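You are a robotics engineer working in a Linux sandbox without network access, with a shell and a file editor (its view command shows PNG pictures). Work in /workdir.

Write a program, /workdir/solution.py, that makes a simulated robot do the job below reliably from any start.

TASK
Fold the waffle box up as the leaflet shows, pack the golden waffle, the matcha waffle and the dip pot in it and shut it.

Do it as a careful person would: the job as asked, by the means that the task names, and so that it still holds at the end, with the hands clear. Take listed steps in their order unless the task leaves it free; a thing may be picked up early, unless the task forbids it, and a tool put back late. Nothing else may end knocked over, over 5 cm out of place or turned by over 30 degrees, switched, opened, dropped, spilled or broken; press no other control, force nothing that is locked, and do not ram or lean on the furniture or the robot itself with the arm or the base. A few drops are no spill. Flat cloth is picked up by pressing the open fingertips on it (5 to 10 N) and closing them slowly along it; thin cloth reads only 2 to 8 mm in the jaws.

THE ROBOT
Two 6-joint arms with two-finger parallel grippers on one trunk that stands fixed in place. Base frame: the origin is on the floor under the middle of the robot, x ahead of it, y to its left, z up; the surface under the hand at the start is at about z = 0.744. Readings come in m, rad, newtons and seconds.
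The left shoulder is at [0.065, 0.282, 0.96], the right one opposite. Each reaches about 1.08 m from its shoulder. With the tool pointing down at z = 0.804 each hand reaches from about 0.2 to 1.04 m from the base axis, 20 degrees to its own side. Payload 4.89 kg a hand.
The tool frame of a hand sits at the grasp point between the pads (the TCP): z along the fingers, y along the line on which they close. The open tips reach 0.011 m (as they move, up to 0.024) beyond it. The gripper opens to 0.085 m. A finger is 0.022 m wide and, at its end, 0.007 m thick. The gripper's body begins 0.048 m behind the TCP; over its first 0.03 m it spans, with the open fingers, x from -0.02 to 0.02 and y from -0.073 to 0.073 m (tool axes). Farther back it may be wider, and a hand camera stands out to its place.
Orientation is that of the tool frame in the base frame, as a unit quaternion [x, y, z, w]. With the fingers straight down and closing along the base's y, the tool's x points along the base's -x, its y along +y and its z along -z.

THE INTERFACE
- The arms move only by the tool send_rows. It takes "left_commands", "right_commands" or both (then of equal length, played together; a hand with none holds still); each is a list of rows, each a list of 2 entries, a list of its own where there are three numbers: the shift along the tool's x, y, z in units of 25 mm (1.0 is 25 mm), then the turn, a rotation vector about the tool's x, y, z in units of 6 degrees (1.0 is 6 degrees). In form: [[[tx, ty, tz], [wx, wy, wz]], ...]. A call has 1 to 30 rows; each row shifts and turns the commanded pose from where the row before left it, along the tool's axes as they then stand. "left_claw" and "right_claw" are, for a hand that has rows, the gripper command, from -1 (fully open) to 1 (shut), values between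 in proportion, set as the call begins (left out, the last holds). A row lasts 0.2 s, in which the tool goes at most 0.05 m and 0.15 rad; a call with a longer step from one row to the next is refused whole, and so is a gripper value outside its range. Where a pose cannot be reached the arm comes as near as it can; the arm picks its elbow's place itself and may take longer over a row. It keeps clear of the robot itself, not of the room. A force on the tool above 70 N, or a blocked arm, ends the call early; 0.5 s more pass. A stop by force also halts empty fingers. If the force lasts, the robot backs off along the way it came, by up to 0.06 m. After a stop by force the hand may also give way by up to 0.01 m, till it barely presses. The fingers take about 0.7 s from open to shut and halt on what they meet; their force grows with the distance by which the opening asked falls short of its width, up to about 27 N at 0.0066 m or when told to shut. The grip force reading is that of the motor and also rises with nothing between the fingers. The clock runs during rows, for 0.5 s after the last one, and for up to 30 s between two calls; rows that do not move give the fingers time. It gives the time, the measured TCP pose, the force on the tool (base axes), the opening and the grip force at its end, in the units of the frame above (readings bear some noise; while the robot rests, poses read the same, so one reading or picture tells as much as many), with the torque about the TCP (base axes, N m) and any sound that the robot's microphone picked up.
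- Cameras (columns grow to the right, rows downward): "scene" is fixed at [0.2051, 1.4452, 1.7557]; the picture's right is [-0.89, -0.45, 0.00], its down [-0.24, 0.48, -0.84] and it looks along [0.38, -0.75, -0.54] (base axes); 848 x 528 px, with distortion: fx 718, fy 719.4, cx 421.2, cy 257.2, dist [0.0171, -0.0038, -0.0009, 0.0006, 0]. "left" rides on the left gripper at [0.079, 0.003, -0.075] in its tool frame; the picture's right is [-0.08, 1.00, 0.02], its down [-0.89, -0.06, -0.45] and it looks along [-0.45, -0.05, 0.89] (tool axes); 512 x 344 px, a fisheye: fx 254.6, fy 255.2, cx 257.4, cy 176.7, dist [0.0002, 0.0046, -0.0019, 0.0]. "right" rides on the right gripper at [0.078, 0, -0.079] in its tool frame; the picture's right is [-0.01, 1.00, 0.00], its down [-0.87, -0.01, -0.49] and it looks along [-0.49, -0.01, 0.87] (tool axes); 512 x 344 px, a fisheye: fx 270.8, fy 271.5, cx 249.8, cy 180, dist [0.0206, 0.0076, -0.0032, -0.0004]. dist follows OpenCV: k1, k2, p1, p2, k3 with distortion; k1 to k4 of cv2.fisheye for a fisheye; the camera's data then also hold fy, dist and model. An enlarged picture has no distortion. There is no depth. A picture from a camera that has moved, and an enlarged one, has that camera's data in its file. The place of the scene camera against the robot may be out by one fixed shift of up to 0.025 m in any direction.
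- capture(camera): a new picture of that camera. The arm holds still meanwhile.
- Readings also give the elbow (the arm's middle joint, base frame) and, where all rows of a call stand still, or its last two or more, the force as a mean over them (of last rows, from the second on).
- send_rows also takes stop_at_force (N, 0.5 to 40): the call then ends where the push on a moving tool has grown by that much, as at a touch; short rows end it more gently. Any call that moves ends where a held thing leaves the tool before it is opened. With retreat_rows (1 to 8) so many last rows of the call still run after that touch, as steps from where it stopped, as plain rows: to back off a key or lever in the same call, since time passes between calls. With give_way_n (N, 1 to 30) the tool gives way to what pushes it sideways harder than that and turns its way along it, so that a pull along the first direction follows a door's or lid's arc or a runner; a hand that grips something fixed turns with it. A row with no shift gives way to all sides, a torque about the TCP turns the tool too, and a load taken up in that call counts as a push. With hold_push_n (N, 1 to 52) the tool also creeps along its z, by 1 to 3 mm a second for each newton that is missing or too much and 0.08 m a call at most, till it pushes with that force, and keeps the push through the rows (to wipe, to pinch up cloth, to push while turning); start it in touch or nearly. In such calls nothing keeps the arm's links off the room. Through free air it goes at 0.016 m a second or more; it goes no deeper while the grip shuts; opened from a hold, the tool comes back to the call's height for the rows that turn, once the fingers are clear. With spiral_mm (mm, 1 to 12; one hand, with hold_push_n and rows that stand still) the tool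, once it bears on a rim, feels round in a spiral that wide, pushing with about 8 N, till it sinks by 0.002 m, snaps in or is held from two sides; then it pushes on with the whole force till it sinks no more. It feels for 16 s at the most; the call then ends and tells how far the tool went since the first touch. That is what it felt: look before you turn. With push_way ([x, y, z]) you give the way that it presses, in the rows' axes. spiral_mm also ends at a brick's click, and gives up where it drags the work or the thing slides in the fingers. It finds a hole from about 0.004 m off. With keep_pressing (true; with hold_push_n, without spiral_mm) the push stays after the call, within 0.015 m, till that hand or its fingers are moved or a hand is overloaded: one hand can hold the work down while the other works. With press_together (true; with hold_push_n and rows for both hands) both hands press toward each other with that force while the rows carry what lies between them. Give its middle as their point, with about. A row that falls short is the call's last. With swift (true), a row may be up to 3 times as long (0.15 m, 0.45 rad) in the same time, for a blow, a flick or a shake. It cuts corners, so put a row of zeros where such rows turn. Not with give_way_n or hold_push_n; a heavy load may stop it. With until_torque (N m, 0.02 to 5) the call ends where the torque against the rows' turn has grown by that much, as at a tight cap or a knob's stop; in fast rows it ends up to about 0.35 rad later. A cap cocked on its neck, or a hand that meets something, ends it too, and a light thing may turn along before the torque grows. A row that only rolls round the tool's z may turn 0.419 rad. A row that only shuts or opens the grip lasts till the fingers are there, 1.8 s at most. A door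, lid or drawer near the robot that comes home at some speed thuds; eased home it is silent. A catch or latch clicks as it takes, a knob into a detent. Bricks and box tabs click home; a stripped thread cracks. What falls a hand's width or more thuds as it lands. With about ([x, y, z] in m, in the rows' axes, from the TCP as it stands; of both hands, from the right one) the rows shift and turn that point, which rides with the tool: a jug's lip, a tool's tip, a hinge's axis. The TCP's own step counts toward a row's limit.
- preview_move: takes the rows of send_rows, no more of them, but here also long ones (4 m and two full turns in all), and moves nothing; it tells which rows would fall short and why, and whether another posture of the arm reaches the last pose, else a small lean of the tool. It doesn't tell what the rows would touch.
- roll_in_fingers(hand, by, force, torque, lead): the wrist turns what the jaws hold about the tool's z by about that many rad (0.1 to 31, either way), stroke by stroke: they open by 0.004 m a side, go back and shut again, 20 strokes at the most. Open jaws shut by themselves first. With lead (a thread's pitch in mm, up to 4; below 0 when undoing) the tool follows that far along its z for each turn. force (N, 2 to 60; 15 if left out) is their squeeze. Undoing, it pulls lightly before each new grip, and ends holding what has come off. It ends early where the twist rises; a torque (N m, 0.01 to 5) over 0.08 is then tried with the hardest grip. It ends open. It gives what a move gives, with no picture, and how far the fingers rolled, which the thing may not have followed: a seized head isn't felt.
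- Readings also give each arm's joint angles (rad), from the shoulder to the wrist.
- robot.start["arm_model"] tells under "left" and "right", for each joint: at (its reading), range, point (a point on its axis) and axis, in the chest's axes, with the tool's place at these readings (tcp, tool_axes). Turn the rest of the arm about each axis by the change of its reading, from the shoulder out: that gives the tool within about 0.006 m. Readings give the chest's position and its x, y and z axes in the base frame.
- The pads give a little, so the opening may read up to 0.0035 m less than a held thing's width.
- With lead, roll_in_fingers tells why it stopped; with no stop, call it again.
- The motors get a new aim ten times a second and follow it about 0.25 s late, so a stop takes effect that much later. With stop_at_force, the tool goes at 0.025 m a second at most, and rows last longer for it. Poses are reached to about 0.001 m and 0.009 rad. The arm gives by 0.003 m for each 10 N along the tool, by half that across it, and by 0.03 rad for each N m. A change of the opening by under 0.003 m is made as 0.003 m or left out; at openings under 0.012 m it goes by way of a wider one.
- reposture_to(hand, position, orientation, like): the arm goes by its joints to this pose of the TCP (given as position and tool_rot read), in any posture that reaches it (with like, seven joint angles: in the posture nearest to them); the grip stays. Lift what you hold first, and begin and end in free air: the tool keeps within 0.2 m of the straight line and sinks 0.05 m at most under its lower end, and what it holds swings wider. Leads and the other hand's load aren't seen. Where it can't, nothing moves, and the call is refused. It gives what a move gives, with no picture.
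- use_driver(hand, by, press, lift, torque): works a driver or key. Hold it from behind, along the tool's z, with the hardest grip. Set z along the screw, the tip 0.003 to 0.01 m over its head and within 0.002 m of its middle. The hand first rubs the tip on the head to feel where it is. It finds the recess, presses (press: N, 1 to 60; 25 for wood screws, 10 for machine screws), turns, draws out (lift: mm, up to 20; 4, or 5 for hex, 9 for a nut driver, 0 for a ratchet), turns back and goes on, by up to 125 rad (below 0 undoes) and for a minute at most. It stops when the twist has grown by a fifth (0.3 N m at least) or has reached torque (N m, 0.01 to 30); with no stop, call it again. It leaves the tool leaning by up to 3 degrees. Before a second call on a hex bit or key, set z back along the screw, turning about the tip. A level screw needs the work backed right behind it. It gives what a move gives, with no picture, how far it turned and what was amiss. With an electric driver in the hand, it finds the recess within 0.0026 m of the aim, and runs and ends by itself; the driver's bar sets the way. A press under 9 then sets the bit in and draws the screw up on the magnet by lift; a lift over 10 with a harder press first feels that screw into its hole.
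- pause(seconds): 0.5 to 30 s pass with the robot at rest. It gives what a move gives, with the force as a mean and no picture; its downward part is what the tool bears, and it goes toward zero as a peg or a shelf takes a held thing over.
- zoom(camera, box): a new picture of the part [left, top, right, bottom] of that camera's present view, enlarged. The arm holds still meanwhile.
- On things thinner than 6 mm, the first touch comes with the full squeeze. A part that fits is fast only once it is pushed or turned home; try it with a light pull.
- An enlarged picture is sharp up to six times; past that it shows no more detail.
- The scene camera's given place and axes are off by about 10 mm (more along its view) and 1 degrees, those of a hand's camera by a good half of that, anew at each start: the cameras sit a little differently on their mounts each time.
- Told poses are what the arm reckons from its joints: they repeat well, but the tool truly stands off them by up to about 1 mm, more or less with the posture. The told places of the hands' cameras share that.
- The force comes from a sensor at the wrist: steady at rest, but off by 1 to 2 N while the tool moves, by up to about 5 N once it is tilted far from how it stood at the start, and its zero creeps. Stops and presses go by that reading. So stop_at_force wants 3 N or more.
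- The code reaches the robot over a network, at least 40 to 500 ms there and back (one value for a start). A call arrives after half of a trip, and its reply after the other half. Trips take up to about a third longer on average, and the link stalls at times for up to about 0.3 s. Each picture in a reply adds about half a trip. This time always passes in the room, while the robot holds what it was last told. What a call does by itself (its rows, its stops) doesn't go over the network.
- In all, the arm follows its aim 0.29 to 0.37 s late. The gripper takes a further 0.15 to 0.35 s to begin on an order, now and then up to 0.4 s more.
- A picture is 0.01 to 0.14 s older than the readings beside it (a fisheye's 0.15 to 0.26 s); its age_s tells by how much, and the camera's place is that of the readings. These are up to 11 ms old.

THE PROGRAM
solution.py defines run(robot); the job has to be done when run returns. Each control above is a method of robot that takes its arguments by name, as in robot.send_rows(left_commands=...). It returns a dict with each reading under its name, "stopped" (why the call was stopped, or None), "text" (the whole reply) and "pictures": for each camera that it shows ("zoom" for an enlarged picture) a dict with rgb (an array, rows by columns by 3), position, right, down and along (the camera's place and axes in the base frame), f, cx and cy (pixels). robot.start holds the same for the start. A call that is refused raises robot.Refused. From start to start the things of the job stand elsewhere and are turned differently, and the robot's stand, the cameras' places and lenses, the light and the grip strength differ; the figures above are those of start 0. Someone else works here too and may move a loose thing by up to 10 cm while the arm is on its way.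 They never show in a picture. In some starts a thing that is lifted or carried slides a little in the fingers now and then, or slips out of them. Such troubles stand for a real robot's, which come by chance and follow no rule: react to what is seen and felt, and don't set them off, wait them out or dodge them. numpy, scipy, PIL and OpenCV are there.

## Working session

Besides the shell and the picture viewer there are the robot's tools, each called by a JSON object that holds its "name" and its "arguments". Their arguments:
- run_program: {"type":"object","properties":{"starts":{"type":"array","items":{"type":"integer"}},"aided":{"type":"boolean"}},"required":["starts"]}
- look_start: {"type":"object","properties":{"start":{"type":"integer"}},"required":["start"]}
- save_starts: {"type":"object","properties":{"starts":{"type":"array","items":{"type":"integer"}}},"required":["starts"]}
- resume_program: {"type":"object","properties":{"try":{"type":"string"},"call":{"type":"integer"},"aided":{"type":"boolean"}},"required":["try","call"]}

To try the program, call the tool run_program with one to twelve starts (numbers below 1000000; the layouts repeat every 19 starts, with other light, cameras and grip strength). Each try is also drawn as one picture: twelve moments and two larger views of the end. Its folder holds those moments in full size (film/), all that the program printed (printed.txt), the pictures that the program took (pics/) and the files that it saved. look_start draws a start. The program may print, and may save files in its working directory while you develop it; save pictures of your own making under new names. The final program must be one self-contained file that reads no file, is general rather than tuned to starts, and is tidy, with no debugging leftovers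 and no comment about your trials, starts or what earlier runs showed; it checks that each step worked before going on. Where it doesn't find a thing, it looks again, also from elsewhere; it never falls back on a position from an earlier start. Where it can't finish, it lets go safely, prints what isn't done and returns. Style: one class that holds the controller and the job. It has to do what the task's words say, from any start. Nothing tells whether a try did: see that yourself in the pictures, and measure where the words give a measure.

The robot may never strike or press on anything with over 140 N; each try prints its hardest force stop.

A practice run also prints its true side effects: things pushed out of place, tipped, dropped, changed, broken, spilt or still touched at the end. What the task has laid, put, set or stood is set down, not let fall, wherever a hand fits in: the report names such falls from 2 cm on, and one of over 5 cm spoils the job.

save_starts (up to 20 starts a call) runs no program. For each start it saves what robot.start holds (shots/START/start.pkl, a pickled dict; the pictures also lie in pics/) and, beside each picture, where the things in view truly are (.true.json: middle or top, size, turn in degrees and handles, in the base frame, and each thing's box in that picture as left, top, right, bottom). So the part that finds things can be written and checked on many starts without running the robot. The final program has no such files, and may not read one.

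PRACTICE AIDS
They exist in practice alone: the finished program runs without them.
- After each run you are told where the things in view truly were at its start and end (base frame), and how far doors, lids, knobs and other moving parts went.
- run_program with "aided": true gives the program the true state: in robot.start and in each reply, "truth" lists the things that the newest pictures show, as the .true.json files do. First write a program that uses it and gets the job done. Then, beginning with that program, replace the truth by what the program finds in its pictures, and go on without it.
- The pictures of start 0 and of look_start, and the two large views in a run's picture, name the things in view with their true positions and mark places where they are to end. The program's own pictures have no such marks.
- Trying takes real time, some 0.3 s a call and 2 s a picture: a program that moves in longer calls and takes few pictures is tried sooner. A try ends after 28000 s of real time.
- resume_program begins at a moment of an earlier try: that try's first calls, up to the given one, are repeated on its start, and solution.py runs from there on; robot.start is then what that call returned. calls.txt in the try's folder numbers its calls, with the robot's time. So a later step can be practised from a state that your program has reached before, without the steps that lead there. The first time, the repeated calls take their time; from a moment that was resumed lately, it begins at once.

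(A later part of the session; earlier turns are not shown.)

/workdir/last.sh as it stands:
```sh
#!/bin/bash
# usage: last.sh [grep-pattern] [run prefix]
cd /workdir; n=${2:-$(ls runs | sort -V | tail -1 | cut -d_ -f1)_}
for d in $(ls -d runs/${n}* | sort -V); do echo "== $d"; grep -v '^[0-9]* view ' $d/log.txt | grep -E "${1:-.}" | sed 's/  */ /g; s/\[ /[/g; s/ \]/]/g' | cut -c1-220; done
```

```bash
cd /workdir && ls && wc -l src/*
```

```text
__pycache__
build.sh
dev
dry.py
dry.sh
last.sh
pics
resume.sh
runs
seg.sh
sheet.py
shots
solution.py
src
start0
tmp
   327 src/a_model.py
   199 src/b_motion.py
   469 src/c_vision.py
   214 src/d_plan.py
    74 src/dbg.py
   186 src/e_fold.py
   333 src/f_pack.py
    65 src/g_run.py
  1867 total
```

```bash
cd /workdir && ./last.sh 'TROUBLE|EXC|Gave up' 067_ | cut -c1-260
```

```text
== runs/067_start97
== runs/067_start99
518 TROUBLE the right arm stopped: stopped in row 7 (right hand): the force on the tool changed by as much as was asked; the commanded pose now lies on the row's line, as far along as the tool got
596 TROUBLE the right arm stopped: stopped in row 8 (right hand): the force on the tool changed by as much as was asked; the commanded pose now lies on the row's line, as far along as the tool got
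1796 TROUBLE the matcha waffle can't be brought to the box
1841 TROUBLE the matcha waffle can't be brought to the box
1884 TROUBLE the matcha waffle can't be brought to the box
1925 TROUBLE the matcha waffle can't be brought to the box
== runs/067_start100
== runs/067_start101
220 TROUBLE the left side is not folded
342 TROUBLE the left side is not folded
454 TROUBLE the left side is not folded
525 TROUBLE the left arm stopped: stopped in row 8 (left hand): the force on the tool passed its limit at 85 N (the readings are from after the stop); the commanded pose is now the measured one
== runs/067_start102
== runs/067_start105
== runs/067_start106
157 TROUBLE the right arm stopped: out of reach
== runs/067_start107
== runs/067_start109
== runs/067_start110
== runs/067_start112
2228 TROUBLE the box has slipped away
== runs/067_start113
```

```bash
cd /workdir && cat src/a_model.py
```

```text
"""Fold a card waffle box, pack two waffles and a dip pot in it and shut it.

Lengths are in mm, angles in degrees and forces in N. Poses are 4 x 4 matrices. A place is
(x, y, z, yaw). The box frame has its origin on the table under the middle of the box's floor,
with y toward the lid and z up.
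"""
from contextlib import suppress
from itertools import product
from types import SimpleNamespace

import cv2
import numpy as np
from numpy.linalg import inv, norm
from scipy.optimize import least_squares
from scipy.spatial.transform import Rotation

X, Y, Z = np.eye(3)
DOWN = np.diag([-1.0, 1.0, -1.0])
HANDS = ('left', 'right')
OTHER = {'left': 'right', 'right': 'left'}
MIRROR = {'left': np.array([1.0, -1.0, 1.0]), 'right': np.ones(3)}
ARM_BASE = np.array([60.0, -420.0, 960.0])  # of the right arm; the left one is its mirror image
TIP = np.array([0.0, 0.0, 24.2])  # middle of the shut fingertips, in the tool frame
OPEN = 85.0
TABLE_GUESS = 744.0
REST_HEIGHT = 1160.0  # a hand at this height is above the leaflet and the counter
LEAFLET_WIDTH, LEAFLET_LENGTH, LEAFLET_SLOPE = 420.0, 304.0, 60.0
FOODS = ('golden waffle', 'matcha waffle', 'dip pot')
POT_HEIGHT, WAFFLE_HEIGHT = 24.0, 21.0
RIM_HEIGHTS = dict(zip(FOODS, (8.0, 8.0, POT_HEIGHT)))  # where each food is widest
PACKING_SPAN = 80.0  # the lid's wings come down this far to either side of the box's middle
FRONT, BACK = ('front wall', 'wall top', 'inner wall'), ('back wall', 'lid', 'flap')
# Where a finger may hold the box down, and how hard.
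ON_FLOOR = SimpleNamespace(spots=np.array([*product((-25, 0, 25), (-35, 0, 35), (3,))]), force=50)
ON_LID = SimpleNamespace(spots=np.array([*product((-25, 0, 25), (175, 200, 220), (3,))]), force=50)
ON_WALL = SimpleNamespace(spots=np.array([*product((-50, 0, 50), (-72.5,), (56.5,))]), force=20)
GRIPS = np.array([*product(range(0, 51, 10), (0, -4, 4), (0, 180))])  # lean, cant and roll of a hand on a food
FLAT_FOCUS, FLAT_MIDDLE = 200, np.array([300, 200])  # pixels, of a hand's view without distortion


def cos(angle):
    return np.cos(np.radians(angle))


def sin(angle):
    return np.sin(np.radians(angle))


def vec(*values):
    return np.array(values, float)


def unit(v):
    return v / norm(v, axis=-1, keepdims=True)


def heading(v):
    return np.degrees(np.arctan2(v[..., 1], v[..., 0]))


def wrap(angle, period=360):
    return (angle + period / 2) % period - period / 2


def turn(axis, angle):
    return cv2.Rodrigues(axis * (np.radians(angle) / norm(axis)))[0]


def rigid(position, rotation=np.eye(3)):
    pose = np.eye(4)
    pose[:3, :3], pose[:3, 3] = rotation, position
    return pose


def level(place):
    return rigid(place[:3], turn(Z, place[3]))


def apply(pose, points):
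    return points @ pose[:3, :3].T + pose[:3, 3]


def tool(point, rotation, spot=TIP):
    """The tool pose that puts this spot of the tool at the point."""
    return rigid(point - rotation @ spot, rotation)


def tip_length(width):
    """How far the fingertips reach beyond the TCP at this opening."""
    return np.sqrt(57.5 ** 2 - (width / 2 - 5.7) ** 2) - 33


def fingertip(point, normal, rotation):
    """The pose in which the shut fingers just touch a face with this normal, over the point."""
    return tool(point + normal * (abs(normal @ rotation[:, :2]) @ (11, 7)), rotation)


def working_spot(way, width):
    """The lowest point of the shut fingers' middle, or of the outer pad when they are open."""
    return np.r_[np.clip(-20 * way.grip[2, :2], -1, 1) * (11, 7), tip_length(width)] + way.grip[0] * width / 2


def stroke(way, rows, width=0):
    """Tool poses for rows of (distance outside a crease, height, outward tilt of the hand)."""
    return [way.frame @ tool(vec(out, 0, up), turn(Y, tilt) @ way.grip, working_spot(way, width))
            for out, up, tilt in rows]


def chain(*links):
    """(distance outside a crease, height) at the end of links of (length, angle) from it."""
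    return sum((length * vec(cos(angle), sin(angle)) for length, angle in links), vec(0, 1.5))


def lifting(depth, angle, preload=4.5):
    """The stroke row that keeps a pad pressed on the edge of a panel of this depth, at this angle."""
    radius = depth - np.interp(angle, (55, 80, 105), (preload, 4.5, 10))
    return *chain((radius, angle), (1.5, angle - 90), (np.interp(angle, (0, 90), (0.8, 1.3)), -90)), 6


def scooping(lengths, bends):
    """Stroke rows that keep a fingertip under the end of a chain of panels as it bends through these angles."""
    steps = np.cumsum(np.concatenate([np.linspace(a, b, 7) for a, b in zip(bends, bends[1:])]), axis=1)
    return [(*chain(*zip(lengths, angles), (1.5, angles[-1] - 90)), 55) for angles in steps]


def blank_panels():
    """Each panel's parent and its outline on the flat blank; the first edge is its crease.

    The floor and the back wall both take their angles from the table, about the crease between them.
    From a floor that is tipped up, the back wall may slope down to a lid that lies flat.
    """
    def both(*half):
        return [(-half[0][0], half[0][1]), *half, *[(-x, y) for x, y in half[:0:-1]]]

    panels = {
        'floor': (None, both((91.5, 76.5), (91.5, -76.5))),
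        'front wall': ('floor', both((92.6, -76.5), (92.6, -129.6))),
        'wall top': ('front wall', both((92.6, -129.6), (92.6, -136.3))),
        'inner wall': ('wall top', both((88.5, -136.3), (85.5, -187.7), (67, -187.7), (65, -190.8),
                                        (36, -190.8), (34, -187.7))),
        'back wall': (None, both((91, 76.5), (91, 129.7))),
        'lid': ('back wall', both((86.8, 129.7), (86.8, 272.6))),
        'flap': ('lid', both((81.3, 272.6), (69.8, 316.5))),
    }
    side = [(91.5, -73.3), (91.5, 73.3), (143.5, 73.3), (143.5, -73.3)]
    ear = [(94.2, 73.3), (142, 73.3), (142, 113.5), (132.2, 133.2), (94.2, 133.2)]
    wing = [(86.8, 265.3), (86.8, 136), (95, 137.5), (104.3, 143.2), (113, 152.8), (122, 166.5),
            (130.8, 184.5), (130.8, 248)]
    for word, sx in (('left', -1), ('right', 1)):
        panels[word + ' side'] = ('floor', side * vec(sx, 1))
        panels[word + ' front ear'] = (word + ' side', ear * vec(sx, -1))
        panels[word + ' back ear'] = (word + ' side', ear * vec(sx, 1))
        panels[word + ' wing'] = ('lid', wing * vec(sx, 1))
    made = {}
    for name, (parent, outline) in panels.items():
        corners = np.c_[outline, np.full(len(outline), 1.5)]
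        out = unit(np.cross(corners[1] - corners[0], Z))
        sense = np.sign((corners.mean(0) - corners[0]) @ out)
        rim, normals = [], []
        for a, b in zip(corners, np.roll(corners, -1, 0)):
            count = int(norm(b - a) / 4.5)
            rim += [a + (b - a) * (k + 0.5) / count for k in range(count)]
            normals += [-sense * unit(np.cross(b - a, Z))] * count
        mask = cv2.fillPoly(np.zeros((700, 700), np.uint8), [np.int32(corners[:, :2] + 350.5)], 1)
        made[name] = SimpleNamespace(parent=parent, corners=corners, hinge=corners[:2].mean(0),
                                     out=sense * out, axis=sense * np.cross(out, Z), rim=np.array(rim),
                                     normals=np.array(normals), mask=mask > 0)
    for panel in made.values():
        panel.cut = np.all([norm(panel.rim - a, axis=1) + norm(panel.rim - b, axis=1) > norm(a - b) + 1e-6
                            for a, b, *_ in (other.corners for other in made.values())], 0)
    return made


PANELS = blank_panels()
HOLDS = [tool(0, turn(Z, bearing) @ turn(Y, tilt) @ turn(Z, roll) @ DOWN, TIP - 11 * cos(roll) * X)
         for bearing, tilt, roll in product(range(0, 360, 30), (20, 30, 40, 50), (0, 180))]


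def panel_poses(box, angles):
    """What takes each panel from the flat blank to where it is at these fold angles."""
    sag = min(0, max(angles.get('back wall', 0), -angles.get('floor', 0)))
    poses = {None: box @ rigid(-53.2 * sin(sag) * Z)}
    for name, panel in PANELS.items():
        rotation = turn(panel.axis, angles.get(name, 0) - sag * (name == 'lid'))
        poses[name] = poses[panel.parent] @ tool(panel.hinge, rotation, panel.hinge)
    del poses[None]
    return poses


def wrist_axes(position, z):
    """Wrist centre, outward and sideways axes of the arm's plane, and the last link's axis."""
    wrist = position - 242 * z
    v = wrist - ARM_BASE
    pan = heading(v) - np.degrees(np.arcsin(134 / np.maximum(norm(v[:, :2], axis=1), 135)))
    out = np.c_[cos(pan), sin(pan), 0 * pan]
    side = np.cross(Z, out)
    return wrist, out, side, unit(np.cross(z, side))


def stances(hand, poses):
    """Poses as (position, direction of the fingers, roll of the last joint)."""
    x, z, position = (poses[:, :3, k] * MIRROR[hand] for k in (0, 2, 3))
    back = -wrist_axes(position, z)[3]
    roll = np.degrees(np.arctan2((np.cross(back, x) * z).sum(1), (back * x).sum(1)))
    return np.c_[poses[:, :3, 3], poses[:, :3, 2], roll]


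def stance_poses(hand, rows):
    z, roll = unit(rows[:, 3:6]) * MIRROR[hand], rows[:, 6:]
    back = -wrist_axes(rows[:, :3] * MIRROR[hand], z)[3]
    x, z = (back * cos(roll) + np.cross(z, back) * sin(roll)) * MIRROR[hand], z * MIRROR[hand]
    poses = np.tile(np.eye(4), (len(rows), 1, 1))
    poses[:, :3] = np.stack([x, np.cross(z, x), z, rows[:, :3]], 2)
    return poses


def arm_shape(hand, poses, width, load=()):
    """Balls round the arm at each pose (the fingers' first), and what it has to spare in reach."""
    poses = np.reshape(poses, (-1, 4, 4))
    z, position = (poses[:, :3, k] * MIRROR[hand] for k in (2, 3))
    wrist, out, side, link = wrist_axes(position, z)
    knuckle = wrist - 100 * link
    cuff = knuckle - 127 * side
    far, high = ((cuff - ARM_BASE) * out).sum(1), cuff[:, 2] - ARM_BASE[2]
    span = np.hypot(far, high)
    rise = np.arctan2(high, far) + np.arccos(np.clip((26961 + span ** 2) / (850 * span), -1, 1))
    elbow = ARM_BASE + 425 * (np.cos(rise)[:, None] * out + np.sin(rise)[:, None] * Z) + 7 * side
    tip, half = tip_length(width), width / 2
    gripper = [((0, s * (half + 4), tip - 8), (0, s * (half + 12), tip - 36), 12, 3) for s in (-1, 1)]
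    gripper += [((0, s * (half + 17), tip - 53), (0, s * (47 + half / 4), tip - 90), 17, 3) for s in (-1, 1)]
    gripper += [((0, -17, -80), (0, 17, -80), 29, 2), ((-40, 0, -112), (-40, 0, -95), 21, 2),
                ((0, 0, -112), (0, 0, -130), 40, 2), ((55, 0, -112), (82, 0, -99), 20, 2), *load]
    arm = [(position - 155 * z, wrist - 28 * z, 42, 5), (wrist + 10 * link, knuckle - 28 * link, 43, 5),
           (knuckle, cuff - 35 * side, 43, 6), (cuff, elbow, 43, 11), (elbow, elbow + 160 * side, 70, 3),
           (elbow + 131 * side, ARM_BASE + 150 * side, 60, 8)]
    local = np.concatenate([np.linspace(a, b, n) for a, b, _, n in gripper])
    centres = [local @ poses[:, :3, :3].transpose(0, 2, 1) + poses[:, None, :3, 3]]
    centres += [np.linspace(a, b, n, axis=1) * MIRROR[hand] for a, b, _, n in arm]
    radii = np.concatenate([[radius] * n for _, _, radius, n in gripper + arm])
    spare = np.minimum(np.minimum(810 - span, span - 200), 2 * (172 - abs(stances(hand, poses)[:, 6])))
    return SimpleNamespace(centres=np.concatenate(centres, 1), radii=radii, spare=spare)


def arm_gaps(shape, other):
    """The least distance from each pose of one arm to any pose of the other."""
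    a, b = shape.centres, other.centres.reshape(-1, 3)
    squares = (a * a).sum(2)[..., None] + (b * b).sum(1) - 2 * a @ b.T
    gaps = np.sqrt(np.maximum(squares, 0)) - np.tile(other.radii, len(other.centres))
    return (gaps.min(2) - shape.radii).min(1)


def block_gaps(points, blocks):
    """The distance of each point from the nearest block, given as (pose, half sizes)."""
    gaps = np.full(points.shape[:-1], 1e3)
    for pose, half in blocks:
        beyond = abs((points - pose[:3, 3]) @ pose[:3, :3]) - half
        gaps = np.minimum(gaps, norm(np.maximum(beyond, 0), axis=-1) + np.minimum(beyond.max(-1), 0))
    return gaps


def project(lens, eye, points):
    """Pixels of points, for a camera with this lens at the pose eye."""
    x, y, z = np.moveaxis((points - eye[:3, 3]) @ eye[:3, :3], -1, 0)
    k = lens.get('dist')
    if lens.get('model') == 'fisheye':
        radius = np.hypot(x, y) + 1e-9
        theta = np.minimum(np.arctan2(radius, z), 1.4)
        scale = theta * np.polyval([k[3], k[2], k[1], k[0], 1], theta ** 2) / radius
        u, v = x * scale, y * scale
    else:
        u, v = (np.clip(c / np.maximum(z, 1), -1.5, 1.5) for c in (x, y))
        if k is not None:
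            r2 = u * u + v * v
            scale = np.polyval([k[4], k[1], k[0], 1], r2)
            u, v = (u * scale + 2 * k[2] * u * v + k[3] * (r2 + 2 * u * u),
                    v * scale + 2 * k[3] * u * v + k[2] * (r2 + 2 * v * v))
    return np.stack([lens['f'] * u + lens['cx'], lens.get('fy', lens['f']) * v + lens['cy']], -1)


def flat_pixels(points):
    """Pixels without distortion of points in a camera's frame."""
    return FLAT_FOCUS * points[:, :2] / np.maximum(points[:, 2:], 10) + FLAT_MIDDLE


def sample(image, pixels):
    """The image's values between its pixels."""
    grid = np.float32(pixels).reshape(-1, pixels.shape[-2], 2)
    values = cv2.remap(image, grid, None, cv2.INTER_LINEAR, borderMode=cv2.BORDER_REPLICATE)
    return values.reshape(pixels.shape[:-1] + image.shape[2:])


class WaffleBoxJob:
    """The controller and the job. A step that goes wrong raises RuntimeError."""

    def __init__(self, robot):
        self.robot = robot
        self.reply = robot.start
        self.aim = {hand: self.pose(hand) for hand in HANDS}
        self.grip = {hand: self.width(hand) for hand in HANDS}
        self.tare = {hand: np.zeros(3) for hand in HANDS}
        self.lens, self.mount = {}, {}
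        self.trim = {camera: np.eye(4) for camera in HANDS + ('scene',)}
        self.place = vec(0, 0, TABLE_GUESS, 0)
        self.angles = dict.fromkeys(PANELS, 0)
        self.corner = None  # the table's front right corner, with x into the table
        self.leaflet = None  # the middle of the leaflet's lower edge, with x to its back
        self.foods = {}  # those on the table, with their places in the base frame
        self.packed = {}  # those in the box, with their places in its frame
        self.clicks = 0  # how many tabs were heard to go home
        self.carried = None  # the size of the food in the moving hand, and its pose in the tool frame
        self.subject = None  # what the present step works on
        self.retries = 0  # how often the present step has gone wrong
        self.holder = None  # the hand that holds the box down, and the spots that it stands among

    @property
    def box(self):
        return level(self.place)

    @property
    def far(self):
        """1 if the box's x axis points away from the robot, with the lid on the left; else -1."""
        return np.sign(self.box[:2, 0] @ self.place[:2])

    @property
    def near(self):
        """Which side of the box is nearer to the robot."""
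        return 'left' if self.far > 0 else 'right'
```

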